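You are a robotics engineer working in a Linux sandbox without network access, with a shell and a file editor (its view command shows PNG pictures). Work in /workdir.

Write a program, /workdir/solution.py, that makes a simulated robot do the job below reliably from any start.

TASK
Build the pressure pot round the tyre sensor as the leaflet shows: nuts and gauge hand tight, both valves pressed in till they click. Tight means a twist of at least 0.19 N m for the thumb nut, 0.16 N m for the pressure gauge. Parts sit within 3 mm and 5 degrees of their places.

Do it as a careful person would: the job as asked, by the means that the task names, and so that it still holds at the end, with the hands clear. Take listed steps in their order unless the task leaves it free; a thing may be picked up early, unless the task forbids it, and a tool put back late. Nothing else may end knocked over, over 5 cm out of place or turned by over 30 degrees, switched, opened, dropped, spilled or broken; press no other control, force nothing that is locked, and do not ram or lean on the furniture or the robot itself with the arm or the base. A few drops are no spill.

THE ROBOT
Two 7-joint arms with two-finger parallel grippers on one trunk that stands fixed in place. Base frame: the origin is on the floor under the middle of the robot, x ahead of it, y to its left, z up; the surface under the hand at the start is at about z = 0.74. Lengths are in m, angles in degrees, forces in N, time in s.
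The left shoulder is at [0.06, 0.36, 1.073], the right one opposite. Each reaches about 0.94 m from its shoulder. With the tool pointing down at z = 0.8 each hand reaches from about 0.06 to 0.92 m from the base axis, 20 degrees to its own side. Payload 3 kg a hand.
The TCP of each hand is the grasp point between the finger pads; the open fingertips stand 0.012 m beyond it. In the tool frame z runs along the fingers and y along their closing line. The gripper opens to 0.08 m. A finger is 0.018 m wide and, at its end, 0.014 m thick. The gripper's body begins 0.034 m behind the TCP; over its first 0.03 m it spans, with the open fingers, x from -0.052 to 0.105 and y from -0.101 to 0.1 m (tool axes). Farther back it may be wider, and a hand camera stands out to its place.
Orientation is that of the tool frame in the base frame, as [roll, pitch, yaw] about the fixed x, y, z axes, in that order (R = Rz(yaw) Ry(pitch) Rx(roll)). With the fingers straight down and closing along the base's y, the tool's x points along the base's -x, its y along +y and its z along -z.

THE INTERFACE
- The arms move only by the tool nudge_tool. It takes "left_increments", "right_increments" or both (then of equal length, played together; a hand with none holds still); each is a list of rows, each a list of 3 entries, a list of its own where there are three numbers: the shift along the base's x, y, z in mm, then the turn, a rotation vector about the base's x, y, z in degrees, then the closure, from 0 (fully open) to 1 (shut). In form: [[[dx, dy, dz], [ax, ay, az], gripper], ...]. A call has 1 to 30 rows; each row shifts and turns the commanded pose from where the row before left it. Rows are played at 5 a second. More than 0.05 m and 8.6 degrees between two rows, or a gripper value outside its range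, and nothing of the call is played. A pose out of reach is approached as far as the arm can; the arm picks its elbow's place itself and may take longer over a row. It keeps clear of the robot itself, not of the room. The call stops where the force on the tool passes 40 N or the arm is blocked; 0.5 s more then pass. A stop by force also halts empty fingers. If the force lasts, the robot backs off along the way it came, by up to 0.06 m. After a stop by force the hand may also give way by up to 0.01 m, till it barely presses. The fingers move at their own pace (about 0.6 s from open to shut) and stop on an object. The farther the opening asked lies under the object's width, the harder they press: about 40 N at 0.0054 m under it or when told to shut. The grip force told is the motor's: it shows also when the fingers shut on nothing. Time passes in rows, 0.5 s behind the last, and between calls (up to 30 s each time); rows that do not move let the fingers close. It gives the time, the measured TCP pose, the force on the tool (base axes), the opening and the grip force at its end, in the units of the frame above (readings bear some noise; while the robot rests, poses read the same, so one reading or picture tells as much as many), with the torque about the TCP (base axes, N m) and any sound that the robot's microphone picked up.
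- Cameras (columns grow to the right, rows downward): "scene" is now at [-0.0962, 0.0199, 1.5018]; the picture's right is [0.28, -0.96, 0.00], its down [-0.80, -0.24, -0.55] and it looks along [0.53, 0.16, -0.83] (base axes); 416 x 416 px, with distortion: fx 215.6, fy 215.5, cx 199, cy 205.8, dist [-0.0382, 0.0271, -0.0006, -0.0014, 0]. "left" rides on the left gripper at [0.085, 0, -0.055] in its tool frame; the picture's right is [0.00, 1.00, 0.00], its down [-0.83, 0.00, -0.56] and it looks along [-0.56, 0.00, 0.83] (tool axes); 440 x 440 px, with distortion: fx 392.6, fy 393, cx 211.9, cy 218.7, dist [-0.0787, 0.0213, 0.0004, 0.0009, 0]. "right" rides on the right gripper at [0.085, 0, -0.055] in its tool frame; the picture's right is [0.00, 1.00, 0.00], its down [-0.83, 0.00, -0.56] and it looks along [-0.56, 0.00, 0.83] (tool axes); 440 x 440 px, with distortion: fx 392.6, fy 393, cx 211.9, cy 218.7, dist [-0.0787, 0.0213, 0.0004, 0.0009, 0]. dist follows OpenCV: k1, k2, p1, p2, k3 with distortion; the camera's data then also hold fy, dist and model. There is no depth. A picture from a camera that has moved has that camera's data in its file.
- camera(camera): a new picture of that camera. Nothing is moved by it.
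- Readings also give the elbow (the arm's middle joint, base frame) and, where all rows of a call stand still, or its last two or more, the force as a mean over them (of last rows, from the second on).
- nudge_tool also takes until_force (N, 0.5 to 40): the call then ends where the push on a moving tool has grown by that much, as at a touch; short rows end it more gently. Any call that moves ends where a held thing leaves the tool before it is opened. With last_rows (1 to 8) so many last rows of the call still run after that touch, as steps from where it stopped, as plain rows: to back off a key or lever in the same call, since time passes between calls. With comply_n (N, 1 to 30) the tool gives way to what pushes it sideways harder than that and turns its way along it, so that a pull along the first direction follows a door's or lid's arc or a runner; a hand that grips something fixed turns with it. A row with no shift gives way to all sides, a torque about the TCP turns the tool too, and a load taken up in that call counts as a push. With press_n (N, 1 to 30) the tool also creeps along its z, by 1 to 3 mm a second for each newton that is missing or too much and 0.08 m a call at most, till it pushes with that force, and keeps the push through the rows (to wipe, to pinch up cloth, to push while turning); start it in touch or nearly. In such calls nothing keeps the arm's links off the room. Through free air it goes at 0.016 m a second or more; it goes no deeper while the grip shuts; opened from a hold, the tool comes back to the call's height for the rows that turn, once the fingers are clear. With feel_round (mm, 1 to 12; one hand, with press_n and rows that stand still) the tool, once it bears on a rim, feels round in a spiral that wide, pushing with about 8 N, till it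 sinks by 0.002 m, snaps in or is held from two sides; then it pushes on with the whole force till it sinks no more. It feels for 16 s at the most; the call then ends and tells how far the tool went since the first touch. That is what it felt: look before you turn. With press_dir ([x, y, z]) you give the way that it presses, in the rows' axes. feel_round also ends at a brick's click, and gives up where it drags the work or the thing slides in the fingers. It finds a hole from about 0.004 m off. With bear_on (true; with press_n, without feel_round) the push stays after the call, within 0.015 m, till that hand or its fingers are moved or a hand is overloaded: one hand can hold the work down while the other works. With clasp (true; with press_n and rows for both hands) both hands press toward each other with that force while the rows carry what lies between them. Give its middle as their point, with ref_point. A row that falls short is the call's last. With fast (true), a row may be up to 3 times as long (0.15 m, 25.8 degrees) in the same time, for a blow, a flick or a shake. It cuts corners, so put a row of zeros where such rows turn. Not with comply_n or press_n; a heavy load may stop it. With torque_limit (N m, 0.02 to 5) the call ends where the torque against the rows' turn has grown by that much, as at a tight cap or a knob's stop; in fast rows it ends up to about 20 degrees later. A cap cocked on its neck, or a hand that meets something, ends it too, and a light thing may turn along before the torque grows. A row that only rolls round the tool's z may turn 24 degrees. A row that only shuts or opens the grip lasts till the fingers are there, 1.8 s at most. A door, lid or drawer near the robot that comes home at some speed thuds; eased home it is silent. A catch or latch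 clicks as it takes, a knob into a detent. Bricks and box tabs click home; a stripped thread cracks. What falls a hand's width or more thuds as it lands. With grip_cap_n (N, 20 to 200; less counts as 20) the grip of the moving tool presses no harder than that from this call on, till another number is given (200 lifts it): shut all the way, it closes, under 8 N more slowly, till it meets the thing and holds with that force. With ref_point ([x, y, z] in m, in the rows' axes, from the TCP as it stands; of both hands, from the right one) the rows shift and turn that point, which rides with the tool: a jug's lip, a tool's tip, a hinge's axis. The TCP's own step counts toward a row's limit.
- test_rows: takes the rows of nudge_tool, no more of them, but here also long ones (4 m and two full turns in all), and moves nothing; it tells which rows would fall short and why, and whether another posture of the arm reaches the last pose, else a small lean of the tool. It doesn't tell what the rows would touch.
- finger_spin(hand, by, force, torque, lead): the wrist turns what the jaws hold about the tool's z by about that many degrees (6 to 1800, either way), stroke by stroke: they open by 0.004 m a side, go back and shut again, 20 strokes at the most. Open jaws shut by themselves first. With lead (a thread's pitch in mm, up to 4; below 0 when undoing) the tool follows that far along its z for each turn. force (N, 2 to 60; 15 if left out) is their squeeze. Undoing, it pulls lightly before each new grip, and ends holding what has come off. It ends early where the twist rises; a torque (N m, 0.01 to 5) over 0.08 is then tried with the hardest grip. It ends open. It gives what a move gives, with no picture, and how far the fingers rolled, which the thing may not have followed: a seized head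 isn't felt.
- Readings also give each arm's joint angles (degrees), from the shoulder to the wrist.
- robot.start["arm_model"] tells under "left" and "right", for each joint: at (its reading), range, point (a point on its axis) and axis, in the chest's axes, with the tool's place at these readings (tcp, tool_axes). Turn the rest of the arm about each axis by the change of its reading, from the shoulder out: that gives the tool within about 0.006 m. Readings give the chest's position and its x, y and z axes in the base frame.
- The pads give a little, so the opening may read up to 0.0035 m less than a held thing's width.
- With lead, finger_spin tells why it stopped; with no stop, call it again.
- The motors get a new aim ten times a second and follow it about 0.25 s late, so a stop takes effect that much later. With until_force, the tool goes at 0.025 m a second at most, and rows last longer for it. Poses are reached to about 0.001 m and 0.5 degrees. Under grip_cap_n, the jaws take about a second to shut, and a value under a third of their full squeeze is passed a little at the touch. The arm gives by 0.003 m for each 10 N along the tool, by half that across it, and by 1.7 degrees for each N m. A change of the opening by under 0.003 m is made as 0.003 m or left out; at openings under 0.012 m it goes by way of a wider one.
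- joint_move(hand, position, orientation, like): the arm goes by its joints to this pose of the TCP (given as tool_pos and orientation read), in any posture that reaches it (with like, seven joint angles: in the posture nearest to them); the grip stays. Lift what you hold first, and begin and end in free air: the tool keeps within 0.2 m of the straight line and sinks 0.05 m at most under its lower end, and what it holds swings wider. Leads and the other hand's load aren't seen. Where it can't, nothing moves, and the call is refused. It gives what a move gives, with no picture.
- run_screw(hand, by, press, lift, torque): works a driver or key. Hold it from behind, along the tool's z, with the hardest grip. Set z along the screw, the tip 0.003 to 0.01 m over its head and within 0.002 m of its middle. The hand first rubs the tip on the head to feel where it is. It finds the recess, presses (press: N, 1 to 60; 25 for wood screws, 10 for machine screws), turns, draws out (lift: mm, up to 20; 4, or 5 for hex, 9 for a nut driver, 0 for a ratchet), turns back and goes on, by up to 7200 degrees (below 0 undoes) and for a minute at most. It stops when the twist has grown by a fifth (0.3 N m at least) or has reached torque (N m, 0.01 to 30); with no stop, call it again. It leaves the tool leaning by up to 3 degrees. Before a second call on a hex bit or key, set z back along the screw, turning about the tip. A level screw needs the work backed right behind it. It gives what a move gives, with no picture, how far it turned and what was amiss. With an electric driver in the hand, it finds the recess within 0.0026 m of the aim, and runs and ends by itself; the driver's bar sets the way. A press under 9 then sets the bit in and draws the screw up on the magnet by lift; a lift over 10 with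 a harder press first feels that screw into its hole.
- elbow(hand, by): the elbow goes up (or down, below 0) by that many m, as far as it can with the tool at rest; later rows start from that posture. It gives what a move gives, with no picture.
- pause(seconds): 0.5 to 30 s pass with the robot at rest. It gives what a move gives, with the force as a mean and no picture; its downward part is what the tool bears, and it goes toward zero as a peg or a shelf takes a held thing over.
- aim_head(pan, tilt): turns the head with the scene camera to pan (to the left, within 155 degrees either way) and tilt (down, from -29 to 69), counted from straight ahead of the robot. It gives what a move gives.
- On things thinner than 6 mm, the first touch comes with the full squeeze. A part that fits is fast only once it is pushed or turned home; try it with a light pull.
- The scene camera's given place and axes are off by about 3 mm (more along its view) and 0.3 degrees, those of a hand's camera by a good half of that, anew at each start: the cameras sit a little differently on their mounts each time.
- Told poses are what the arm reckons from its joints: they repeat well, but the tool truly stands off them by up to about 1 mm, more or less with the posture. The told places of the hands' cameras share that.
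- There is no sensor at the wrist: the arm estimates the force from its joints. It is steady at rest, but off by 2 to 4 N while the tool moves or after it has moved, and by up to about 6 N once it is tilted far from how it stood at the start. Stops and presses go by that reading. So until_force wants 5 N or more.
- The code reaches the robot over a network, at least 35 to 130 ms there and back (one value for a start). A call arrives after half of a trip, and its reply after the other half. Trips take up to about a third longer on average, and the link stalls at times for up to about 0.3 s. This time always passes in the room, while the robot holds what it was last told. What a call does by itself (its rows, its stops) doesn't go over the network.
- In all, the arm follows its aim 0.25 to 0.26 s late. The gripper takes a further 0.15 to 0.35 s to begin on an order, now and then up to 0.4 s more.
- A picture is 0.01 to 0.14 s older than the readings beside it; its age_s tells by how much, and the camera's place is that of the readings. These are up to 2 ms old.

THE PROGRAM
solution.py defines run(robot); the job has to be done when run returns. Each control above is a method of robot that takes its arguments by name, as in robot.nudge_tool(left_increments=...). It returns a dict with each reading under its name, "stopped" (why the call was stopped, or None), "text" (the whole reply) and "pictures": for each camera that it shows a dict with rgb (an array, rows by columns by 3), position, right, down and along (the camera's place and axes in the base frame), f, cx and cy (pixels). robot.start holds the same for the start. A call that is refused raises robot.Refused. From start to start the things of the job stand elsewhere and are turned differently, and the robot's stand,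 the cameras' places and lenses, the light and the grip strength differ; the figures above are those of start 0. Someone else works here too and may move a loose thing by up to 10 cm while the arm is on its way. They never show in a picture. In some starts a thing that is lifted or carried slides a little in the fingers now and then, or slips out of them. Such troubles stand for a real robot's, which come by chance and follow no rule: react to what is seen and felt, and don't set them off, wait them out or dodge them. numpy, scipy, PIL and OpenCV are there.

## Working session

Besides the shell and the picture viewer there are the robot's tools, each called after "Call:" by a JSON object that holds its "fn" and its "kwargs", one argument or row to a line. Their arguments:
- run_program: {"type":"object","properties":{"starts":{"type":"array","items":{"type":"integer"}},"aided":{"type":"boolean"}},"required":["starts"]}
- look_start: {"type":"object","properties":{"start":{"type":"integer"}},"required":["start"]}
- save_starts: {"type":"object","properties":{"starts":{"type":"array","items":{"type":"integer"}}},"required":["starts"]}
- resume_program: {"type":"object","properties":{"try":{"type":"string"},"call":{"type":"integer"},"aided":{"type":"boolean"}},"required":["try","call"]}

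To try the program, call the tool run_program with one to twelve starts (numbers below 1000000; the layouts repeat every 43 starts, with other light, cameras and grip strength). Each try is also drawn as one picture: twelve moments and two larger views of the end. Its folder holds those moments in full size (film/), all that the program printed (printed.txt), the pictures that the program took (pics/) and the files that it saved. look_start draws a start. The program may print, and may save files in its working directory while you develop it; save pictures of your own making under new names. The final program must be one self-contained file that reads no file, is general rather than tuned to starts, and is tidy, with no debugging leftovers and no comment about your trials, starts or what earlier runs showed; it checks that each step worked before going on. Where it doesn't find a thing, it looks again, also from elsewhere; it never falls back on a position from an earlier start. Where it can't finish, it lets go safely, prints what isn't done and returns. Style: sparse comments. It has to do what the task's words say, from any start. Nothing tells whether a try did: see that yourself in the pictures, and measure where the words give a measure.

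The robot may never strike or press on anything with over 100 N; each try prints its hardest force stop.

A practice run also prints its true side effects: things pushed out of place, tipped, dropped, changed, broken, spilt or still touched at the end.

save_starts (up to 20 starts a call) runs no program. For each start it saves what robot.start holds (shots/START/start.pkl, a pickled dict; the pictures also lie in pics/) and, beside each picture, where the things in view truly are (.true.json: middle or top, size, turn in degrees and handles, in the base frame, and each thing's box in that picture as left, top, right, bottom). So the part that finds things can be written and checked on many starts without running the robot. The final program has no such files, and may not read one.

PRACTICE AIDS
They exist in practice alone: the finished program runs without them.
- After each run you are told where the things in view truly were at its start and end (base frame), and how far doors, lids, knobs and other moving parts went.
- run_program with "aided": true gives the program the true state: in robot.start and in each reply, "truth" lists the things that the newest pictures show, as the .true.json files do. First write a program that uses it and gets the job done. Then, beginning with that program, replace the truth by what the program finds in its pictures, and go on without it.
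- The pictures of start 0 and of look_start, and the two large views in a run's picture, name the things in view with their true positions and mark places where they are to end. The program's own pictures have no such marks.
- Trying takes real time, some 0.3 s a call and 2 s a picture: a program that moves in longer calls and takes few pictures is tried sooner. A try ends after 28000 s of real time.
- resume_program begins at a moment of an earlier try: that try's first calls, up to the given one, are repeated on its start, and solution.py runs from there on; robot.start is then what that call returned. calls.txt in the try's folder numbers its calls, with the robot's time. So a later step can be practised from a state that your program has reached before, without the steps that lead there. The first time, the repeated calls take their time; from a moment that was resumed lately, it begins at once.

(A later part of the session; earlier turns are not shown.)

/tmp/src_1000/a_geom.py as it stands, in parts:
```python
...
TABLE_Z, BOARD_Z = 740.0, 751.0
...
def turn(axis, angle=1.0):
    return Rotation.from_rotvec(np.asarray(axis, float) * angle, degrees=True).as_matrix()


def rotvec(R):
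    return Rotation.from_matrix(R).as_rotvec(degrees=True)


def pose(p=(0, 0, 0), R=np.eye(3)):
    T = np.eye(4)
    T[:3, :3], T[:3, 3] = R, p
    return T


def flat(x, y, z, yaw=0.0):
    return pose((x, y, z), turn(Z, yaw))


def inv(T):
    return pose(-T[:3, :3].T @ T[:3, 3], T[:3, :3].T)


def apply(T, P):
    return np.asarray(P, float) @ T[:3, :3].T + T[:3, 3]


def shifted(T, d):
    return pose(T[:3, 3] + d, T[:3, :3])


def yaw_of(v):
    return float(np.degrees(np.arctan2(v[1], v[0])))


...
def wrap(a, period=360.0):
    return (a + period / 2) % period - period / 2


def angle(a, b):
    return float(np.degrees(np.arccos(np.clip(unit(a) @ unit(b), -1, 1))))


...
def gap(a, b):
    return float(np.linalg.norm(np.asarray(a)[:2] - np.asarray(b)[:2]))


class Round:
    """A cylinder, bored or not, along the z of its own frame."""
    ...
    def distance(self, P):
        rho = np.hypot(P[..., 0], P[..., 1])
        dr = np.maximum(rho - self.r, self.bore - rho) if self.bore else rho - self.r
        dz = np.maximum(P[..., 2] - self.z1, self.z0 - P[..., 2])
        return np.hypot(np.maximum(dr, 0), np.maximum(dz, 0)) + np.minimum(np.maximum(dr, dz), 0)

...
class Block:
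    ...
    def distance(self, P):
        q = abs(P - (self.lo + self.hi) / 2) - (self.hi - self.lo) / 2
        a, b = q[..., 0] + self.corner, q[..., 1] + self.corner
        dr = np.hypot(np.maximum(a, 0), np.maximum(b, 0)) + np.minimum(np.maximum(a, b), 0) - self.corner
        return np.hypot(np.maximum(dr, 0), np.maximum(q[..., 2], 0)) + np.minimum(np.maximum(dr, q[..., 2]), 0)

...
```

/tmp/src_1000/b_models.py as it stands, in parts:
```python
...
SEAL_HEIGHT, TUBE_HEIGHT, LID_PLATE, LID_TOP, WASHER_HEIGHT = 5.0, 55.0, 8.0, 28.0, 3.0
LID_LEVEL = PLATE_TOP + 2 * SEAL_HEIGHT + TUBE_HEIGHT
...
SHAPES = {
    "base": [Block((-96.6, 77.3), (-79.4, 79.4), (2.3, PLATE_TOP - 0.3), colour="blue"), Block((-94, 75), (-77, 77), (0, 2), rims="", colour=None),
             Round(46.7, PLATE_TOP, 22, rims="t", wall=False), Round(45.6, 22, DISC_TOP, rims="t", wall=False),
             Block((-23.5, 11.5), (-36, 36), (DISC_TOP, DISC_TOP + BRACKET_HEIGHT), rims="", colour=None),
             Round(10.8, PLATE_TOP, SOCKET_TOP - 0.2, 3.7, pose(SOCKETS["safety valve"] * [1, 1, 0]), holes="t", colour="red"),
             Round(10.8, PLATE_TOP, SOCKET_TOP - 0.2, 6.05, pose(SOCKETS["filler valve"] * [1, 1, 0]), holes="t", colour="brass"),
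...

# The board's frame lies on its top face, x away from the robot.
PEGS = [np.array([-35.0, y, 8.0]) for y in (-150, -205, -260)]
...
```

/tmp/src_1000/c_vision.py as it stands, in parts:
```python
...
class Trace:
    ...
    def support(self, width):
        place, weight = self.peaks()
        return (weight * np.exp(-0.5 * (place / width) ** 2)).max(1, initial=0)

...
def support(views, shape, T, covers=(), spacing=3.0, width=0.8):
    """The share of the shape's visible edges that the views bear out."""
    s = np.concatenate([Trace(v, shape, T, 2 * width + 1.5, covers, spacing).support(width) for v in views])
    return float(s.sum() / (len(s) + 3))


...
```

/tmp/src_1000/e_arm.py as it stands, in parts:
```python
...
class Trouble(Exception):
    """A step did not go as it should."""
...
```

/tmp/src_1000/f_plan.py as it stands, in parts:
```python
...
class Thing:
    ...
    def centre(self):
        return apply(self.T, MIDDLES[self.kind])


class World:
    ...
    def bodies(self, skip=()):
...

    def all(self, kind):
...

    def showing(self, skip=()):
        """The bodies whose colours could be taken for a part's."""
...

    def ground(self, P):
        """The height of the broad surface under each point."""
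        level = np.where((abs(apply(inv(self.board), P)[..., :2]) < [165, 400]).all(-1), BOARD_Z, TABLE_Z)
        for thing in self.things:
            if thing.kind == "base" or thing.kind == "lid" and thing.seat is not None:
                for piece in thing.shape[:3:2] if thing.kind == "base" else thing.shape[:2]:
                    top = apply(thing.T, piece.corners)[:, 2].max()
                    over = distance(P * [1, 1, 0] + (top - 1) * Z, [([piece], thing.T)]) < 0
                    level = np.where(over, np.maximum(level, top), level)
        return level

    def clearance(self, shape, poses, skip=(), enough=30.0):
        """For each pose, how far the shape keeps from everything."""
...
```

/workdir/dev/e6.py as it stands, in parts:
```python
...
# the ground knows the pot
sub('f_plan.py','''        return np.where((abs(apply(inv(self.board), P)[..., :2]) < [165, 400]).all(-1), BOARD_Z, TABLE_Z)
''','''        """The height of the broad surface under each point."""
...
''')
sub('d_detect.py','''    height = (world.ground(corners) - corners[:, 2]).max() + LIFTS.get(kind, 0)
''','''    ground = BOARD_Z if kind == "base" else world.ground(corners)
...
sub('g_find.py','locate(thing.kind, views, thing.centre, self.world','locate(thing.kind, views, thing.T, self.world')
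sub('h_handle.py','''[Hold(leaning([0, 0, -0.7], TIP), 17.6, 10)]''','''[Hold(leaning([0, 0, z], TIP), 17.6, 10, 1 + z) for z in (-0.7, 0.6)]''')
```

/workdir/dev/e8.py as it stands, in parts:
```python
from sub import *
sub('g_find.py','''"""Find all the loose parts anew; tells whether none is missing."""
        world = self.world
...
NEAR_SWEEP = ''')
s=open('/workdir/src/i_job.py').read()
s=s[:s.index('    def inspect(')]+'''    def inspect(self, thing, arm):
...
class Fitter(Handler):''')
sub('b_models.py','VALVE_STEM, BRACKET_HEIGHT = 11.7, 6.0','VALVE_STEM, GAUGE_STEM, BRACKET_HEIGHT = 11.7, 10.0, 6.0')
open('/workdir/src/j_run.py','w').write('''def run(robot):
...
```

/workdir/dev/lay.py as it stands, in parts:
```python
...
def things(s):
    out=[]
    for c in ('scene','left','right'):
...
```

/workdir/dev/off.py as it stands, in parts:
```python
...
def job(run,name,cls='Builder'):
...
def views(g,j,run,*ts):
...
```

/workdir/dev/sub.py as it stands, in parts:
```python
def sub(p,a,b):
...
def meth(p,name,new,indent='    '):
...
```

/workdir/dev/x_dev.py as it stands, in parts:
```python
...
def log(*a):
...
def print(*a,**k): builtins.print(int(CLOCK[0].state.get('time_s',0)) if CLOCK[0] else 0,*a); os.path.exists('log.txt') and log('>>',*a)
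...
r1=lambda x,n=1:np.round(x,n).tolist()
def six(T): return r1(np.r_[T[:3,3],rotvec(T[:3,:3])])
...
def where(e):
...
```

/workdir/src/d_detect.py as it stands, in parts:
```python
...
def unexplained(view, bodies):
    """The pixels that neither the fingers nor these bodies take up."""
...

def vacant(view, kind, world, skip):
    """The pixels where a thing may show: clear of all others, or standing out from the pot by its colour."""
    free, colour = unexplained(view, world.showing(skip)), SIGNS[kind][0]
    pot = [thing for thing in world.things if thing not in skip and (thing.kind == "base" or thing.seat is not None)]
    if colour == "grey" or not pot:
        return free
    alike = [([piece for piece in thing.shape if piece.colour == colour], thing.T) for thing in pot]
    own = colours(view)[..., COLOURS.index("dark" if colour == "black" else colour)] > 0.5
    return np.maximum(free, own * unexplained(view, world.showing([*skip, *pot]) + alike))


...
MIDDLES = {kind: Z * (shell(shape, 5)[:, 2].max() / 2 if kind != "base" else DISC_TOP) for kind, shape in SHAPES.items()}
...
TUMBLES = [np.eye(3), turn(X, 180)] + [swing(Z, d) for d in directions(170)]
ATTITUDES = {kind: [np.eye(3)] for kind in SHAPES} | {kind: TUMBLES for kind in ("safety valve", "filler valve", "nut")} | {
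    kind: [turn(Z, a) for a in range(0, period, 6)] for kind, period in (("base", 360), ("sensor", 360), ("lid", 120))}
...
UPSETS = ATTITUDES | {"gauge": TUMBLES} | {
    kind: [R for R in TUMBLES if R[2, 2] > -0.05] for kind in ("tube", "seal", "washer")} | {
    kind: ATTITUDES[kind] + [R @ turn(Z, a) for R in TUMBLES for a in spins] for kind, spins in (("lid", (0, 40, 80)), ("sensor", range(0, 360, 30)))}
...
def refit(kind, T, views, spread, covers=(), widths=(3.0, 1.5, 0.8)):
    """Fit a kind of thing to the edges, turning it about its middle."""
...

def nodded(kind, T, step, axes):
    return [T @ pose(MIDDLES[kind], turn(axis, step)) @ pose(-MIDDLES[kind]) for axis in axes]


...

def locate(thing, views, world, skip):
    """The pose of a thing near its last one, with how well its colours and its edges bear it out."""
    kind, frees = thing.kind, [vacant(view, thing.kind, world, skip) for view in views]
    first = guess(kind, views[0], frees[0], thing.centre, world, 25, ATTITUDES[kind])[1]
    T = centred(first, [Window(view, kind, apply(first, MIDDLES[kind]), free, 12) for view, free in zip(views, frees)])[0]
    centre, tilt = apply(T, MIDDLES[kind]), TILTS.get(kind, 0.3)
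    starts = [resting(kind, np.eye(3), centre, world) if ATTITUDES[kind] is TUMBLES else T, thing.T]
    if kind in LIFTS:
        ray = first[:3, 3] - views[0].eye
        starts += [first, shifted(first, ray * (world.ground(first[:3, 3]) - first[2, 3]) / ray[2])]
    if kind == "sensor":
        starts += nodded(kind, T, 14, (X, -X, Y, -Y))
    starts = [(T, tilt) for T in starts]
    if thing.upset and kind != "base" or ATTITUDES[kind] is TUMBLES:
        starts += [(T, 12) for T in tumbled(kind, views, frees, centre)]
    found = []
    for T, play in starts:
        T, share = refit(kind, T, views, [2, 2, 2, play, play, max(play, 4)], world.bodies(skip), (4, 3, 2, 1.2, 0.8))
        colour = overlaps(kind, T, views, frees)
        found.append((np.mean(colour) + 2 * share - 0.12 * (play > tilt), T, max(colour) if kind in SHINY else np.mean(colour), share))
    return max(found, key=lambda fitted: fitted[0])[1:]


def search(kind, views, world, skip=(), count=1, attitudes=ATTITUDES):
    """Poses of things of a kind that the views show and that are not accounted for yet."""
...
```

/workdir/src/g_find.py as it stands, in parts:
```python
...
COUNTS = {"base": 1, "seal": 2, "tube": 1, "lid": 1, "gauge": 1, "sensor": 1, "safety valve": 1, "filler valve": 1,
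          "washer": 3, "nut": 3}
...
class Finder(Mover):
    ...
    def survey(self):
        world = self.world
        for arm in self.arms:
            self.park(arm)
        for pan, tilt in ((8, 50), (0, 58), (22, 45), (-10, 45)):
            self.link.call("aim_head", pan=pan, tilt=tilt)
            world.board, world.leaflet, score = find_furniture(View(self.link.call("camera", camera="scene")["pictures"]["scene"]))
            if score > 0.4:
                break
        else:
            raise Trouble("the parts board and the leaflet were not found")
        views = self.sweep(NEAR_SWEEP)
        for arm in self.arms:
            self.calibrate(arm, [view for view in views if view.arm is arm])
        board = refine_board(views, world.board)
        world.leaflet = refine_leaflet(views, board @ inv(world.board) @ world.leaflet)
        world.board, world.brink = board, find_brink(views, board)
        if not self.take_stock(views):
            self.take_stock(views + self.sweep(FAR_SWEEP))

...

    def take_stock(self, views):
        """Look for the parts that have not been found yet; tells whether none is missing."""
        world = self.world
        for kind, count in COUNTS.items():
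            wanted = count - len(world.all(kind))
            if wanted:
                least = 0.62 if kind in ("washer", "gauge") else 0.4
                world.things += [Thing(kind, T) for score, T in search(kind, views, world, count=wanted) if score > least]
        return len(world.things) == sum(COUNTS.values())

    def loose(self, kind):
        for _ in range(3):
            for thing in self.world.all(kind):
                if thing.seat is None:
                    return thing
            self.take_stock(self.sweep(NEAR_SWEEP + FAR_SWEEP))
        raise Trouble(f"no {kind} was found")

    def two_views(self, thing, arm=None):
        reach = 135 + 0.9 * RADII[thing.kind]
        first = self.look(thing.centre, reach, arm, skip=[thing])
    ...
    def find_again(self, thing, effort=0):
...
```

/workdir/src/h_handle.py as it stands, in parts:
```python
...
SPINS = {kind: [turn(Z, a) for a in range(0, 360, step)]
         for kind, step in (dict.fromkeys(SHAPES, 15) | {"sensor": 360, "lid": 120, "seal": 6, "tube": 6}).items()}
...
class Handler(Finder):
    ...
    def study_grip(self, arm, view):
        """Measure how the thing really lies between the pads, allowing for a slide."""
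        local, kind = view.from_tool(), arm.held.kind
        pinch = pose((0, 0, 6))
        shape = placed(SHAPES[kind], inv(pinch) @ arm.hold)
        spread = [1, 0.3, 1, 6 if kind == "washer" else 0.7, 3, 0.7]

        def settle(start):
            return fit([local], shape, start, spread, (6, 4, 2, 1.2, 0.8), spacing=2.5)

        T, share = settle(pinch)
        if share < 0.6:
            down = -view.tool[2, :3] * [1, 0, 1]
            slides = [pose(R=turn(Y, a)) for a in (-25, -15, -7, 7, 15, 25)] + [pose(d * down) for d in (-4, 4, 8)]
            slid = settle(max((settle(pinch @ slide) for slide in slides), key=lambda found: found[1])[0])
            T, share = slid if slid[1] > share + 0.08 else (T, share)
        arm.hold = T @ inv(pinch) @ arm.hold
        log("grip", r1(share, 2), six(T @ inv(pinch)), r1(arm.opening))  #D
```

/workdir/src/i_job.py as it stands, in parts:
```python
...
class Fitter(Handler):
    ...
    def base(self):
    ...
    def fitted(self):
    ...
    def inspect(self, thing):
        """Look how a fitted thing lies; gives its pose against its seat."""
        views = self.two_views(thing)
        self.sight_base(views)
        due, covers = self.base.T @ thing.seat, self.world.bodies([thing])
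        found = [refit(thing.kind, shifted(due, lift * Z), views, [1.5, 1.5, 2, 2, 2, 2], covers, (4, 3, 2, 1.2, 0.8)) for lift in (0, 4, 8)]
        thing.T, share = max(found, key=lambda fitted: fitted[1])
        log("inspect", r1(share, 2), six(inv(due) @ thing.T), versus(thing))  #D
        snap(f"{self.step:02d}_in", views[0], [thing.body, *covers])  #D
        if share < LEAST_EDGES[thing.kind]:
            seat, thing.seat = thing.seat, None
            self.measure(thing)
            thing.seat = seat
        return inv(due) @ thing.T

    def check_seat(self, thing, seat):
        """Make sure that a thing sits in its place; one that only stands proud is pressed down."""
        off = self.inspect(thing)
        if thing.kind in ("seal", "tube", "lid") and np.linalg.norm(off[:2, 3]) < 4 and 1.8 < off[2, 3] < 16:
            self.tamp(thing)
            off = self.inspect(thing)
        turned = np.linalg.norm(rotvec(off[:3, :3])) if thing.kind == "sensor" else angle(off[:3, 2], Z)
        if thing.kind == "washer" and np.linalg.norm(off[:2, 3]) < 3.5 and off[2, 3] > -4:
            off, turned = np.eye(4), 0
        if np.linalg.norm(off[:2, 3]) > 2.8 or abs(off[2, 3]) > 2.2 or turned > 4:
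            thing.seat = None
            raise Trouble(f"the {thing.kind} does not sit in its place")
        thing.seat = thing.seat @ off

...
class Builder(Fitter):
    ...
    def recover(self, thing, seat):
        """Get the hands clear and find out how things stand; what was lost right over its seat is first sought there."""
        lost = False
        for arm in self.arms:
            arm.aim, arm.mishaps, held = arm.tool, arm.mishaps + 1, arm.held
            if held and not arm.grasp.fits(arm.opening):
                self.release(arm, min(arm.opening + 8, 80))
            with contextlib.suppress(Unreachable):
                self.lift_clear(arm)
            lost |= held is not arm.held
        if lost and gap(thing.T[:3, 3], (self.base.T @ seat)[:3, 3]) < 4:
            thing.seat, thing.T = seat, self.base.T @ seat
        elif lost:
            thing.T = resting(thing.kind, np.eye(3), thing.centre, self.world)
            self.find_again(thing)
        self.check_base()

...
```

View /workdir/v/m.jpg

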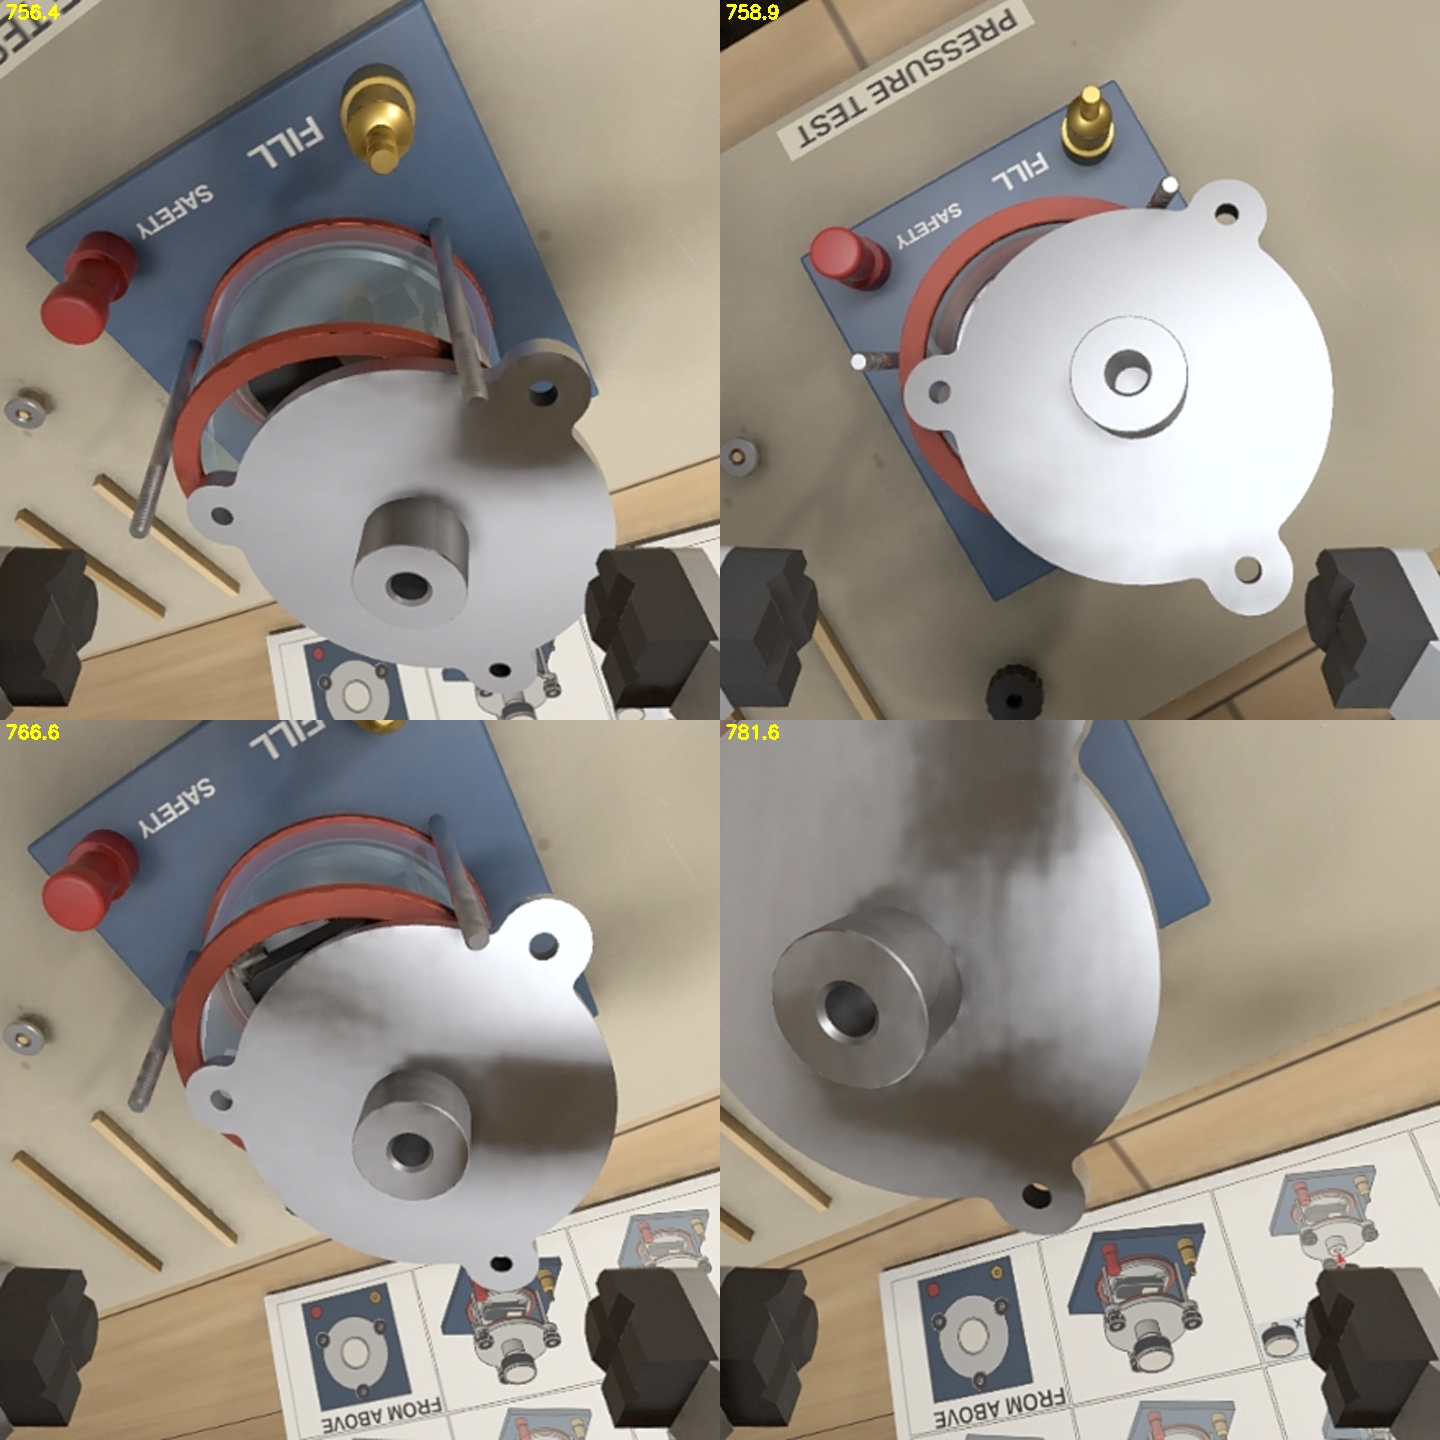

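```bash
cd /workdir/dev; cp -r ../src /tmp/src_1110; cat > /tmp/e1.py <<'EOF'
from sub import *
sub('d_detect.py','''    if colour == "grey" or not pot:
        return free
''','''    if kind == "lid" and len(pot) > 4:
        return unexplained(view, world.showing([*skip, *pot]))
    if colour == "grey" or not pot:
        return free
''')
sub('d_detect.py','''def nodded(kind''','''def ears_turned(views, T):
    """A lid's pose, turned about its axis so that the ears lie on their edges."""
    plate, ears = SHAPES["lid"][:2], SHAPES["lid"][2:]
    return max((T @ flat(0, 0, 0, a) for a in range(-60, 60, 2)), key=lambda U: support(views, ears, U, [(plate, U)], width=2.0))


def nodded(kind''')
meth('f_plan.py','ground','''
    def ground(self, P):
        """The height of the broad surface under each point."""
        level = np.where((abs(apply(inv(self.board), P)[..., :2]) < [165, 400]).all(-1), BOARD_Z, TABLE_Z)
        for thing in self.things:
            if thing.kind == "base" or thing.kind in ("tube", "lid") and thing.seat is not None:
                for piece in {"base": thing.shape[:3:2], "tube": [POT], "lid": thing.shape[:2]}[thing.kind]:
                    top = apply(thing.T, piece.corners)[:, 2].max()
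                    over = distance(P * [1, 1, 0] + (top - 1) * Z, [([piece], thing.T)]) < 0
                    level = np.where(over, np.maximum(level, top), level)
        return level
''')
sub('b_models.py','''# The board's frame lies''','''POT = Round(56.4, 0, TUBE_HEIGHT + SEAL_HEIGHT)

# The board's frame lies''')
sub('b_models.py','''}

POT =''','''}
POT =''')
EOF
python3 /tmp/e1.py; cat > /tmp/h1.py <<'EOF'
from off import *
import time
R='042_start17'
g,j=job(R,'k06_gaveup'); globals().update({k:v for k,v in g.items() if k not in('job','run','views')})
lid=j.world.all('lid')[0]; print('true centre',r1(lid.centre), 'base',six(j.base.T))
truec=lid.centre.copy()
ts=[t for t in views(g,j,R) if 750<t<830]; print(ts)
for pair in ((754.6,756.4),(758.9,761.6),(764.8,766.6)):
  for up in (0,1):
    lid.T=j.base.T@pose(LID_LEVEL*Z); lid.upset=up; lid.seat=None
    V=views(g,j,R,*pair); t=time.time(); T,c,e=locate(lid,V,j.world,[lid]); print(pair,up,six(T),r1(c,2),r1(e,2),r1(apply(T,MIDDLES['lid'])-truec),r1(time.time()-t))
V=views(g,j,R,775.8)
for att in (ATTITUDES,UPSETS):
    t=time.time(); f=search('lid',V,j.world,[lid],1,att); print([(r1(s,2),six(T)) for s,T in f],r1(time.time()-t))
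EOF
export PYTHONPATH=.:$PYTHONPATH; OFFLINE=1 python3 /tmp/h1.py
```

```text
0 REPLAY OFF right [148.4, -111.9, 49.6, 26.6, -26.6, -87.1]
0 REPLAY OFF left [-250.2, -266.2, 2.8, -0.0, -0.0, 0.0]
0 true centre [698.5, 73.1, 817.4] base [616.4, 54.5, 750.5, 0.1, -0.1, -0.3]
0 [754.6, 756.4, 758.9, 761.6, 764.8, 766.6, 775.8, 779.4, 781.6, 791.9, 793.7, 795.7, 798.0, 804.9, 806.3, 808.2, 810.8, 817.0, 819.3, 822.0, 824.5]
756 (754.6, 756.4) 0 [618.4, 53.3, 828.1, -0.0, -3.9, 1.4] 0.08 0.18 [-80.9, -19.8, 24.3] 1.2
756 (754.6, 756.4) 1 [650.2, 122.8, 799.9, 86.2, -27.3, 10.4] 0.52 0.11 [-50.8, 36.4, -17.6] 7.4
761 (758.9, 761.6) 0 [618.1, 54.2, 824.3, 1.3, 0.9, 0.4] 0.03 0.19 [-80.1, -19.2, 20.5] 1.1
761 (758.9, 761.6) 1 [625.5, 129.8, 798.7, 94.9, 7.2, -9.4] 0.51 0.19 [-73.4, 43.1, -20.0] 7.4
766 (764.8, 766.6) 0 [618.1, 53.9, 824.9, 2.3, -1.3, 0.4] 0.03 0.17 [-80.7, -19.7, 21.1] 1.2
766 (764.8, 766.6) 1 [624.7, 130.4, 797.3, 95.1, 8.7, -9.8] 0.53 0.19 [-74.0, 43.8, -21.4] 7.7
775 [(0.26, [691.2, 73.3, 766.2, 0.0, 0.0, 108.0])] 0.1
775 [(0.52, [685.1, 70.9, 814.3, 45.2, 69.0, 66.9])] 1.9Traceback (most recent call last):
  File "/tmp/e1.py", line 1, in <module>
    from sub import *
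ModuleNotFoundError: No module named 'sub'
```

```bash
cd /workdir/dev; export PYTHONPATH=.:$PYTHONPATH; python3 /tmp/e1.py && OFFLINE=1 python3 /tmp/h1.py
```

```text
0 REPLAY OFF right [148.4, -111.9, 49.6, 26.6, -26.6, -87.1]
0 REPLAY OFF left [-250.2, -266.2, 2.8, -0.0, -0.0, 0.0]
0 true centre [698.5, 73.1, 817.4] base [616.4, 54.5, 750.5, 0.1, -0.1, -0.3]
0 [754.6, 756.4, 758.9, 761.6, 764.8, 766.6, 775.8, 779.4, 781.6, 791.9, 793.7, 795.7, 798.0, 804.9, 806.3, 808.2, 810.8, 817.0, 819.3, 822.0, 824.5]
756 (754.6, 756.4) 0 [633.5, 68.6, 837.4, 2.3, -4.9, 1.6] 0.86 0.24 [-66.1, -5.1, 33.5] 1.3
756 (754.6, 756.4) 1 [633.5, 68.5, 845.2, 2.5, -16.3, 1.5] 0.92 0.79 [-68.8, -5.2, 40.8] 7.6
761 (758.9, 761.6) 0 [633.9, 68.3, 844.2, 2.8, -14.0, 1.4] 0.92 0.57 [-67.8, -5.4, 39.9] 1.2
761 (758.9, 761.6) 1 [631.4, 68.1, 852.7, -84.0, 141.3, -8.7] 0.92 0.83 [-63.2, -4.3, 22.2] 7.6
766 (764.8, 766.6) 0 [633.6, 68.4, 844.4, 2.3, -15.4, 1.5] 0.93 0.68 [-68.5, -5.2, 40.1] 1.4
766 (764.8, 766.6) 1 [631.3, 68.2, 852.3, -175.9, -2.2, -25.5] 0.93 0.8 [-63.3, -4.4, 21.9] 7.9
775 [(0.86, [640.1, 70.6, 832.1, 0.0, 0.0, 6.0])] 0.1
775 [(0.89, [636.8, 67.1, 843.8, 4.8, -9.7, 0.0])] 1.9
```

```bash
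cd /workdir/dev; export PYTHONPATH=.:$PYTHONPATH; cat > /tmp/e2.py <<'EOF'
from sub import *
sub('d_detect.py','''def locate(thing''','''def way_up(kind, T, views, covers):
    """Of the pose of a lid or sensor and its overturned twin, the upright one if its boss or label shows, with the share of its edges."""
    body, mark = SHAPES[kind][:2]
    middle = body.corners[:, 2].mean() * Z
    twins = [refit(kind, U, views, [2, 2, 2, 12, 12, 4], covers, (4, 3, 2, 1.2, 0.8)) for U in (T, T @ pose(2 * middle, turn(X, 180)))]
    down, up = sorted(twins, key=lambda twin: twin[0][2, 2])
    log("way up", r1(support(views, [mark], up[0], [([body], up[0]), *covers], 2.0, 1.2), 2), r1(up[1], 2), r1(down[1], 2))  #D
    return up if support(views, [mark], up[0], [([body], up[0]), *covers], 2.0, 1.2) > 0.3 else down


def locate(thing''')
sub('d_detect.py','''    return max(found, key=lambda fitted: fitted[0])[1:]
''','''    _, T, colour, share = max(found, key=lambda fitted: fitted[0])
    if kind in ("lid", "sensor") and thing.upset and abs(T[2, 2]) > 0.6:
        T, share = way_up(kind, T, views, world.bodies(skip))
    return T, colour, share
''')
sub('h_handle.py','''        pinch = pose((0, 0, 6))
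''','''        if kind == "lid":
            arm.hold = ears_turned([local], arm.hold)
        pinch = pose((0, 0, 6))
''')
EOF
python3 /tmp/e2.py && OFFLINE=1 python3 /tmp/h1.py; cat > /tmp/h2.py <<'EOF'
from off import *
import time
R='042_start5'
for name,kind,pairs in (('k02_gaveup','sensor',[(742.8,745.1)]),('k06_gaveup','lid',[(1330.1,1333.5)])):
    g,j=job(R,name); globals().update({k:v for k,v in g.items() if k not in('job','run','views')})
    th=j.world.all(kind)[0]; truec=th.centre.copy(); print(kind,r1(truec),th.upset)
    for pair in pairs:
        V=views(g,j,R,*pair); t=time.time(); T,c,e=locate(th,V,j.world,[th]); print(pair,six(T),'tilt',r1(angle(T[:3,2],Z)),r1(c,2),r1(e,2),r1(apply(T,MIDDLES[kind])-truec),r1(time.time()-t))
EOF
ls /workdir/runs/042_start5/*.pkl; OFFLINE=1 python3 /tmp/h2.py; grep -n "measure sensor\|measure lid" /workdir/runs/042_start*/log.txt | cut -c15-130
```

```text
0 REPLAY OFF right [148.4, -111.9, 49.6, 26.6, -26.6, -87.1]
0 REPLAY OFF left [-250.2, -266.2, 2.8, -0.0, -0.0, 0.0]
0 true centre [698.5, 73.1, 817.4] base [616.4, 54.5, 750.5, 0.1, -0.1, -0.3]
0 [754.6, 756.4, 758.9, 761.6, 764.8, 766.6, 775.8, 779.4, 781.6, 791.9, 793.7, 795.7, 798.0, 804.9, 806.3, 808.2, 810.8, 817.0, 819.3, 822.0, 824.5]
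756 (754.6, 756.4) 0 [633.5, 68.6, 837.4, 2.3, -4.9, 1.6] 0.86 0.24 [-66.1, -5.1, 33.5] 1.4
way up 0.79 0.79 0.83
756 (754.6, 756.4) 1 [633.4, 68.5, 845.2, 2.4, -16.3, 1.5] 0.92 0.79 [-68.8, -5.2, 40.8] 8.9
761 (758.9, 761.6) 0 [633.9, 68.3, 844.2, 2.8, -14.0, 1.4] 0.92 0.57 [-67.8, -5.4, 39.9] 1.4
way up 0.84 0.81 0.83
761 (758.9, 761.6) 1 [633.6, 68.5, 845.2, 18.5, -7.2, -117.5] 0.92 0.81 [-68.7, -5.3, 40.8] 8.4
766 (764.8, 766.6) 0 [633.6, 68.4, 844.4, 2.3, -15.4, 1.5] 0.93 0.68 [-68.5, -5.2, 40.1] 1.4
way up 0.83 0.77 0.79
766 (764.8, 766.6) 1 [633.5, 68.5, 844.9, 2.4, -16.4, 1.5] 0.93 0.77 [-68.8, -5.2, 40.5] 8.4
775 [(0.86, [640.1, 70.6, 832.1, 0.0, 0.0, 6.0])] 0.1
775 [(0.89, [636.8, 67.1, 843.8, 4.8, -9.7, 0.0])] 1.8
/workdir/runs/042_start5/k00_step.pkl
/workdir/runs/042_start5/k01_step.pkl
/workdir/runs/042_start5/k02_gaveup.pkl
/workdir/runs/042_start5/k02_step.pkl
/workdir/runs/042_start5/k03_step.pkl
/workdir/runs/042_start5/k04_step.pkl
/workdir/runs/042_start5/k05_step.pkl
/workdir/runs/042_start5/k06_gaveup.pkl
/workdir/runs/042_start5/k06_step.pkl
/workdir/runs/042_start5/k13_gaveup.pkl
/workdir/runs/042_start5/k13_step.pkl
/workdir/runs/042_start5/tape.pkl
/workdir/runs/042_start5/tape1.pkl
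/workdir/runs/042_start5/tape2.pkl
/workdir/runs/042_start5/tape3.pkl
0 REPLAY OFF right [-173.0, 221.0, 62.6, 0.0, 0.1, 0.0]
0 REPLAY OFF left [-5.9, -228.4, -187.0, -7.9, 0.0, -179.8]
0 sensor [557.6, 23.6, 791.1] False
745 (742.8, 745.1) [568.1, 7.0, 781.1, -4.2, -8.7, 60.7] tilt 9.2 0.64 0.4 [8.5, -16.7, 2.3] 1.5
0 REPLAY OFF right [-143.7, -196.7, -107.9, 26.7, -26.6, -87.1]
0 REPLAY OFF left [-233.3, -187.4, 10.9, 0.0, 0.0, 0.0]
0 lid [726.0, 0.3, 772.4] True
way up 0.03 0.56 0.75
1333 (1330.1, 1333.5) [728.5, -1.6, 777.4, -173.9, -34.3, 17.1] tilt 168.8 0.93 0.75 [-0.1, -1.9, -8.4] 8.9
042_start11/log.txt:61: 358 measure sensor 0.79 0.7 [401.9, 251.7, 750.3, 0.2, 0.0, 24.8]
042_start11/log.txt:69: 410 measure sensor 0.76 0.71 [433.2, -62.6, 751.0, 0.5, 0.1, 120.0]
042_start11/log.txt:81: 442 measure sensor 0.67 0.73 [481.5, 10.3, 753.9, 8.4, -11.8, 70.0]
042_start11/log.txt:150: 697 measure lid 0.98 0.76 [640.9, -70.4, 759.0, 0.2, 0.1, 1.9]
042_start11/log.txt:160: 738 measure lid 0.76 0.26 [636.0, 40.4, 767.3, 4.4, 5.8, 69.5]
042_start11/log.txt:163: 750 measure lid 0.77 0.19 [632.8, 40.4, 764.2, 0.1, 3.7, 71.0]
042_start11/log.txt:166: 787 measure lid 0.79 0.21 [634.0, 40.1, 762.2, 3.6, 5.4, 69.5]
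042_start11/log.txt:170: 855 measure lid 0.79 0.55 [635.9, 40.2, 764.8, 9.3, 13.0, 69.0]
042_start11/log.txt:182: 903 measure lid 0.82 0.67 [636.0, 37.7, 767.0, 13.1, -7.9, 67.7]
042_start17/log.txt:54: 290 measure sensor 0.77 0.7 [493.6, 203.9, 751.0, -0.2, 0.0, 147.0]
042_start17/log.txt:65: 323 measure sensor 0.77 0.68 [495.5, 204.0, 750.4, -0.3, 0.3, 147.0]
042_start17/log.txt:154: 685 measure lid 0.97 0.79 [694.6, -136.6, 759.1, 0.1, 0.0, -0.3]
042_start17/log.txt:165: 720 measure lid 0.88 0.67 [680.6, -79.4, 761.9, 4.4, -2.2, 28.7]
042_start17/log.txt:177: 766 measure lid 0.55 0.1 [689.6, 67.9, 818.1, -4.5, -100.4, 1.8]
042_start17/log.txt:181: 781 measure lid 0.51 0.15 [694.1, 97.0, 823.6, 75.8, -56.9, 4.1]
042_start17/log.txt:190: 882 measure lid 0.55 0.15 [634.9, 137.3, 808.5, 94.2, -49.9, 30.3]
042_start34/log.txt:63: 413 measure sensor 0.76 0.76 [581.2, 275.3, 750.9, -0.1, -0.1, -165.8]
042_start34/log.txt:74: 445 measure sensor 0.76 0.73 [581.1, 275.2, 750.1, 0.1, -0.3, -165.7]
042_start34/log.txt:85: 492 measure sensor 0.76 0.73 [582.8, 276.5, 750.3, 0.3, -0.2, -165.5]
042_start34/log.txt:159: 808 measure lid 0.91 0.75 [694.1, -80.8, 759.1, -0.1, -0.2, -1.0]
042_start34/log.txt:171: 853 measure lid 0.88 0.76 [685.2, 2.2, 764.1, 4.4, -3.8, 80.1]
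042_start34/log.txt:182: 898 measure lid 0.8 0.72 [685.8, 1.7, 763.5, 4.6, -3.7, 77.5]
042_start5/log.txt:113: 691 measure sensor 0.79 0.76 [483.9, 208.8, 750.7, -0.5, -0.0, -0.6]
042_start5/log.txt:123: 729 measure sensor 0.75 0.5 [570.4, 7.2, 782.1, -2.5, -11.1, 61.1]
042_start5/log.txt:128: 745 measure sensor 0.64 0.4 [568.1, 7.0, 781.1, -4.2, -8.6, 60.6]
042_start5/log.txt:139: 784 measure sensor 0.79 0.47 [555.8, 23.1, 778.7, -0.4, -12.5, 0.0]
042_start5/log.txt:145: 801 measure sensor 0.79 0.46 [555.9, 23.3, 778.5, -0.3, -12.7, 0.3]
042_start5/log.txt:152: 842 measure sensor 0.82 0.53 [491.1, 200.2, 753.9, 2.6, -11.1, 29.6]
042_start5/log.txt:172: 947 measure sensor 0.81 0.54 [466.8, 225.1, 753.9, -0.6, -10.9, -0.0]
042_start5/log.txt:179: 994 measure sensor 0.83 0.52 [490.8, 200.6, 754.1, 2.5, -11.0, 30.0]
042_start5/log.txt:261:1292 measure lid 0.97 0.7 [640.4, -165.8, 758.0, 0.1, 0.4, -0.2]
042_start5/log.txt:272:1333 measure lid 0.93 0.56 [727.0, -1.6, 769.6, 2.0, 11.1, 22.3]
042_start5/log.txt:279:1387 measure lid 0.82 0.27 [727.7, -0.6, 769.7, 0.5, 5.4, 22.0]
042_start5/log.txt:283:1404 measure lid 0.86 0.51 [727.2, -1.7, 769.7, 2.0, 11.0, 22.2]
042_start5/log.txt:290:1457 measure lid 0.81 0.27 [727.6, -0.7, 770.4, 0.7, 6.3, 21.9]
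042_start5/log.txt:293:1471 measure lid 0.86 0.49 [727.3, -1.4, 769.9, 2.0, 11.0, 22.2]
042_start5/log.txt:300:1521 measure lid 0.85 0.39 [726.6, -0.7, 768.6, 1.9, 10.7, 22.2]
042_start5/log.txt:307:1569 measure lid 0.93 0.49 [728.5, -1.7, 770.7, 2.0, 10.8, 22.3]
042_start5/log.txt:315:1616 measure lid 0.84 0.45 [726.9, -1.2, 769.2, 2.0, 10.6, 22.3]
042_start5/log.txt:322:1664 measure lid 0.92 0.54 [728.7, -1.6, 771.0, 2.1, 10.8, 22.2]
042_start5/log.txt:329:1712 measure lid 0.82 0.35 [727.4, -0.9, 771.0, 1.7, 7.9, 22.1]
042_start5/log.txt:332:1727 measure lid 0.86 0.54 [727.1, -1.9, 769.6, 2.0, 11.1, 22.3]
042_start5/log.txt:339:1781 measure lid 0.85 0.49 [727.0, -1.0, 769.5, 2.2, 10.8, 22.3]
```

```bash
cd /workdir/dev; export PYTHONPATH=.:$PYTHONPATH; cat > /tmp/e3.py <<'EOF'
from sub import *
sub('d_detect.py','''    if thing.upset and kind != "base" or ATTITUDES[kind] is TUMBLES:
''','''    if thing.upset and kind in ("lid", "seal"):
        starts += [(U, 12) for U in nodded(kind, T, 12, (0 * X, X, -X, Y, -Y))]
    if thing.upset and kind != "base" or ATTITUDES[kind] is TUMBLES:
''')
sub('i_job.py','''        found = [refit(thing.kind, shifted(due, lift * Z), views, [1.5, 1.5, 2, 2, 2, 2], covers, (4, 3, 2, 1.2, 0.8)) for lift in (0, 4, 8)]
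''','''        starts = [shifted(due, lift * Z) for lift in (0, 4, 8)] + ([ears_turned(views, due)] if thing.kind == "lid" else [])
        found = [refit(thing.kind, T, views, [1.5, 1.5, 2, 2, 2, 2], covers, (4, 3, 2, 1.2, 0.8)) for T in starts]
''')
sub('i_job.py','''        turned = np.linalg.norm(rotvec(off[:3, :3])) if thing.kind == "sensor" else angle(off[:3, 2], Z)
''','''        turned = max(angle(off[:3, 2], Z), abs(wrap(yaw_of(off[:3, 0]), 360 / len(SPINS[thing.kind]))) * (thing.kind in ("sensor", "lid")))
''')
sub('i_job.py','''        if lost and gap(thing.T[:3, 3], (self.base.T @ seat)[:3, 3]) < 4:
''','''        thing.upset |= lost
        if lost and gap(thing.T[:3, 3], (self.base.T @ seat)[:3, 3]) < 4:
''')
sub('i_job.py','''            thing.seat = None
            raise Trouble(f"the {thing.kind} does not sit in its place")''','''            thing.seat, thing.upset = None, True
            raise Trouble(f"the {thing.kind} does not sit in its place")''')
meth('g_find.py','take_stock','''
    def take_stock(self, views):
        """Look for the parts that have not been found yet; tells whether none is missing."""
        world = self.world
        for kind, count in COUNTS.items():
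            wanted = count - len(world.all(kind))
            for score, T in search(kind, views, world, count=wanted) if wanted else []:
                racked = kind == "washer" and min(gap(peg, T[:3, 3]) for peg in apply(world.board, PEGS)) < 8
                if score > (0.62 if kind in ("washer", "gauge") and not racked else 0.4):
                    world.things.append(Thing(kind, T))
        return len(world.things) == sum(COUNTS.values())
''')
meth('g_find.py','loose','''
    def loose(self, kind):
        """A part of this kind that is not fitted yet."""
        thing = next((thing for thing in self.world.all(kind) if thing.seat is None), None)
        if thing is None:
            thing = Thing(kind, self.world.board)
            self.find_again(thing, 1)
            self.world.things.append(thing)
        return thing
''')
EOF
python3 /tmp/e3.py; python3 tp.py 042_start11 1825 1935 | cut -c1-250 | head -60; tail -32 /workdir/runs/042_start11/log.txt | cut -c1-230
```

```text
259.1 joint_move REFUSED it found no way there; nothing moved
259.1 joint_move REFUSED it found no way there; nothing moved
259.1 joint_move REFUSED it found no way there; nothing moved
1833.0 nudge_ l (7, [0.0, 0.0, 202.1], [0.0, -0.0, 0.0], 80.0)  [449.5, -62.5, 1060.5] F [-0.4, 1.1, -1.8] Tz 0.04 w 80.0 0.1 
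1836.7 nudge_ l (7, [70.7, 161.2, -127.0], [11.0, -39.0, 28.0], 80.0)  [520.3, 98.1, 933.4] F [-0.7, 0.5, 1.1] Tz 0.24 w 80.0 0.0 
1836.7 camera left
1838.5 nudge_ l (5, [93.0, 53.7, -10.5], [-20.0, 34.0, 0.0], 80.0)  [613.6, 151.0, 922.7] F [-1.4, 0.3, -0.2] Tz 0.1 w 80.0 0.1 
1838.5 camera left
1842.5 nudge_ l (12, [-215.4, -236.0, -76.7], [20.0, -34.0, -0.0], 80.0)  [398.1, -84.0, 845.3] F [0.3, 0.5, 1.2] Tz 0.38 w 80.0 0.2 
1842.5 camera left
1843.9 elbow l None {'hand': 'left', 'by': 0.02615290309055217} [398.4, -84.3, 846.1] F [-0.7, 1.5, 0.2] Tz 0.05 w 80.0 0.0 
1846.4 nudge_ l (9, [45.9, 27.6, 9.1], [-20.0, 34.0, -0.0], 80.0)  [444.5, -56.1, 854.9] F [-0.5, 1.8, -0.3] Tz 0.18 w 80.0 0.0 
1846.4 camera left
1856.7 nudge_ l (6, [26.2, -6.8, -36.5], [-7.0, 28.0, -29.0], 80.0)  [471.0, -63.1, 818.7] F [-0.1, 2.2, -0.4] Tz 0.34 w 80.0 0.1 
1856.7 camera left
1858.4 nudge_ l (1, [0.0, 0.0, 0.0], [0.0, 0.0, 0.0], 62.4)  [471.0, -63.1, 818.5] F [-0.4, 2.4, -0.8] Tz 0.43 w 62.0 0.0 
1859.1 nudge_ l (1, [-4.7, -0.8, -6.8], [-0.0, -1.0, -0.0], 62.4)  [465.8, -63.6, 811.3] F [0.2, 1.4, 0.2] Tz 0.44 w 62.0 0.0 
1861.5 nudge_ l (9, [-17.8, 0.0, -27.8], [-0.0, -0.0, -0.0], 62.4) {'until_force': 9} [448.2, -64.5, 783.9] F [1.0, 1.6, 0.8] Tz 0.3 w 62.0 0.1 
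1862.8 nudge_ l (4, [-2.2, 0.0, -3.4], [-0.0, 0.0, 0.0], 62.4) {'until_force': 9} [445.5, -63.8, 780.7] F [0.9, 1.1, 0.5] Tz 0.28 w 62.0 0.0 
1864.5 nudge_ l (1, [0.0, 0.0, 0.0], [0.0, 0.0, 0.0], 0.0) {'grip_cap_n': 200} [445.9, -63.8, 780.7] F [0.5, 0.8, -0.2] Tz 0.4 w 48.4 31.9 
1865.9 nudge_ l (4, [0.0, 0.0, 30.0], [-0.0, -0.0, -0.0], 0.0)  [445.9, -63.9, 811.1] F [0.3, 0.9, -3.5] Tz 0.27 w 48.4 31.5 
1868.3 nudge_ l (9, [0.0, 0.0, 249.3], [-0.0, -0.0, -0.0], 0.0)  [445.6, -63.9, 1059.1] F [0.0, 1.8, -3.1] Tz 0.47 w 48.4 32.2 
1868.3 joint_move REFUSED it found no way there; nothing moved
1868.3 joint_move REFUSED it found no way there; nothing moved
1868.3 joint_move REFUSED it found no way there; nothing moved
1868.3 joint_move REFUSED it found no way there; nothing moved
1873.9 nudge_ l (13, [74.8, 163.4, -126.5], [18.0, -67.0, 22.0], 0.0)  [520.7, 100.1, 932.3] F [-1.3, 0.8, -0.9] Tz 0.25 w 48.4 32.0 
1873.9 camera left
1875.8 nudge_ l (5, [93.0, 53.7, -10.5], [-19.0, 34.0, 0.0], 0.0)  [613.8, 153.4, 922.3] F [-1.7, 0.1, -1.7] Tz 0.12 w 48.4 32.1 
1875.8 camera left
1878.4 nudge_ l (5, [0.0, 0.0, 137.9], [0.0, -0.0, 0.0], 0.0)  [614.3, 153.4, 1060.9] F [-1.1, 0.6, -1.5] Tz 0.13 w 48.4 31.7 
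1878.4 joint_move REFUSED it found no way there; nothing moved
1878.4 joint_move REFUSED it found no way there; nothing moved
1878.4 joint_move REFUSED it found no way there; nothing moved
1878.4 joint_move REFUSED it found no way there; nothing moved
1878.4 joint_move REFUSED it found no way there; nothing moved
1878.4 joint_move REFUSED it found no way there; nothing moved
1880.9 nudge_ l (5, [-93.8, -53.9, -128.4], [19.0, -34.0, 0.0], 0.0)  [519.3, 99.0, 932.0] F [-1.6, 0.8, -0.1] Tz 0.11 w 48.4 31.4 
1880.9 camera left
1882.8 nudge_ l (5, [93.0, 53.7, -10.5], [-20.0, 34.0, 0.0], 0.0)  [612.7, 152.3, 920.7] F [-1.1, -0.2, -1.2] Tz 0.04 w 48.4 32.2 
1882.8 camera left
1885.7 nudge_ l (5, [0.0, 0.0, 138.0], [0.0, -0.0, 0.0], 0.0)  [612.4, 153.2, 1059.5] F [0.1, 0.7, -2.1] Tz 0.04 w 48.4 31.3 
1885.7 joint_move REFUSED it found no way there; nothing moved
1885.7 joint_move REFUSED it found no way there; nothing moved
1885.7 joint_move REFUSED it found no way there; nothing moved
1885.7 joint_move REFUSED it found no way there; nothing moved
1885.7 joint_move REFUSED it found no way there; nothing moved
1885.7 joint_move REFUSED it found no way there; nothing moved
1885.7 joint_move REFUSED it found no way there; nothing moved
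1885.7 joint_move REFUSED it found no way there; nothing moved
1888.3 nudge_ l (5, [-91.9, -53.4, -126.7], [20.0, -34.0, -0.0], 0.0)  [520.7, 99.7, 933.0] F [-0.2, 1.2, -0.1] Tz 0.08 w 48.4 32.0 
1888.3 camera left
1891.0 nudge_ l (5, [93.0, 53.7, -10.5], [-20.0, 34.0, -0.0], 0.0)  [613.6, 153.2, 922.1] F [-1.0, 0.8, -1.6] Tz 0.06 w 48.4 32.0 
1891.0 camera left
1893.6 nudge_ l (5, [0.0, 0.0, 137.6], [0.0, -0.0, 0.0], 0.0)  [612.4, 153.3, 1059.7] F [0.0, 1.2, -2.7] Tz 0.23 w 48.4 32.1 
1893.6 joint_move REFUSED it found no way there; nothing moved
1893.6 joint_move REFUSED it found no way there; nothing moved
1893.6 joint_move REFUSED it found no way there; nothing moved
1893.6 joint_move REFUSED it found no way there; nothing moved
1893.6 joint_move REFUSED it found no way there; nothing moved
1799 fetched left 28.3 open 49.1 [-2.6, 0.2, 22.0, 30.4, -1.3, 172.4]
1807 jump [-24.0, -16.0, 77.0, 135.0, -74.0, 34.0, -63.0] [-25.0, -17.0, 78.0, 135.0, -73.0, 33.0, -63.0] [-0.1, -0.1, 0.0, 0.0, -0.2, -0.2] 
1809 grip 0.56 [0.9, 0.0, -1.1, 0.4, -2.3, -0.1] 49.1
1818 elbow 58.4 [-85.0, -36.0, 148.0, 130.0, -98.0, 40.0, -18.0] [31.0, 35.0, 32.0, 132.0, -114.0, 70.0, -26.0] [1.1, 0.1, 0.5, 0.1, 0.3, 0.3]
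1823 measure gauge 0.84 0.54 [412.0, -63.9, 776.4, -11.6, 93.5, -10.8]
1823 versus TRUE d=[-0.1, 1.1, -1.0] tilt 91/94 yaw -91.0 z 0.776
1823 restage inf 4.8 [412.0, -63.9, 776.4, -0.0, 94.1, 0.0]
1833 >> gauge: the left hand finds no way there
1833 TROUBLE swing_over < travel < take < pick_up < fetch
1838 base 0.7 [0.2, 0.8, -0.9, 0.1, 0.0, 0.1]
1843 elbow 26.2 [-89.0, -29.0, 148.0, 124.0, -33.0, 38.0, -61.0] [37.0, 27.0, 25.0, 121.0, -61.0, 54.0, -44.0] [-0.1, 1.0, 0.2, 0.2, -0.0, 0.0]
1846 measure gauge 0.85 0.51 [412.7, -63.5, 776.5, -0.0, 93.3, 0.0]
1846 versus TRUE d=[0.6, 1.5, -0.7] tilt 91/93 yaw -91.0 z 0.776
1846 restage inf 4.8 [412.7, -63.5, 776.5, -0.0, 93.3, 0.0]
1856 confirm 0.11 23.8 0.78
1865 fetched left 4.8 open 48.4 [6.5, 0.0, 32.8, -0.0, -120.0, -0.0]
1868 >> gauge: the left hand finds no way there
1868 TROUBLE swing_over < travel < set_down < pick_up < fetch
1875 base 0.53 [0.1, 0.0, -0.1, 0.0, 0.0, 0.0]
1878 >> gauge: the left hand finds no way there
1878 TROUBLE swing_over < travel < set_down < put_away < fetch
1882 base 0.51 [-0.0, 0.2, 0.3, -0.0, 0.0, 0.0]
1885 >> gauge: the left hand finds no way there
1885 TROUBLE swing_over < travel < set_down < put_away < fetch
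1891 base 0.54 [-0.2, -0.1, -0.2, -0.0, 0.0, -0.0]
1893 >> gauge: the left hand finds no way there
1893 TROUBLE swing_over < travel < set_down < put_away < fetch
1893 >> GAVE UP gauge TRUE d=[-172.3, -213.1, -274.2] tilt 63/92 yaw -37.0 z 1.049
1902 elbow 81.1 [-162.0, 51.0, 151.0, 156.0, -23.0, 73.0, 7.0] [-5.0, -46.0, -9.0, 157.0, -7.0, 69.0, -8.0] [-0.2, -0.4, 0.7, 0.1, 0.1, 0.1]
1909 jump [-1.0, 3.0, 53.0, 128.0, -88.0, 45.0, -62.0] [-1.0, 3.0, 53.0, 129.0, -89.0, 45.0, -61.0] [-0.2, 0.0, 0.4, 0.1, -0.2, -0.1] 
1911 grip 0.81 [-0.0, 0.1, 0.6, 0.1, 2.2, 0.1] 48.4
1925 >> The pot is built.
```

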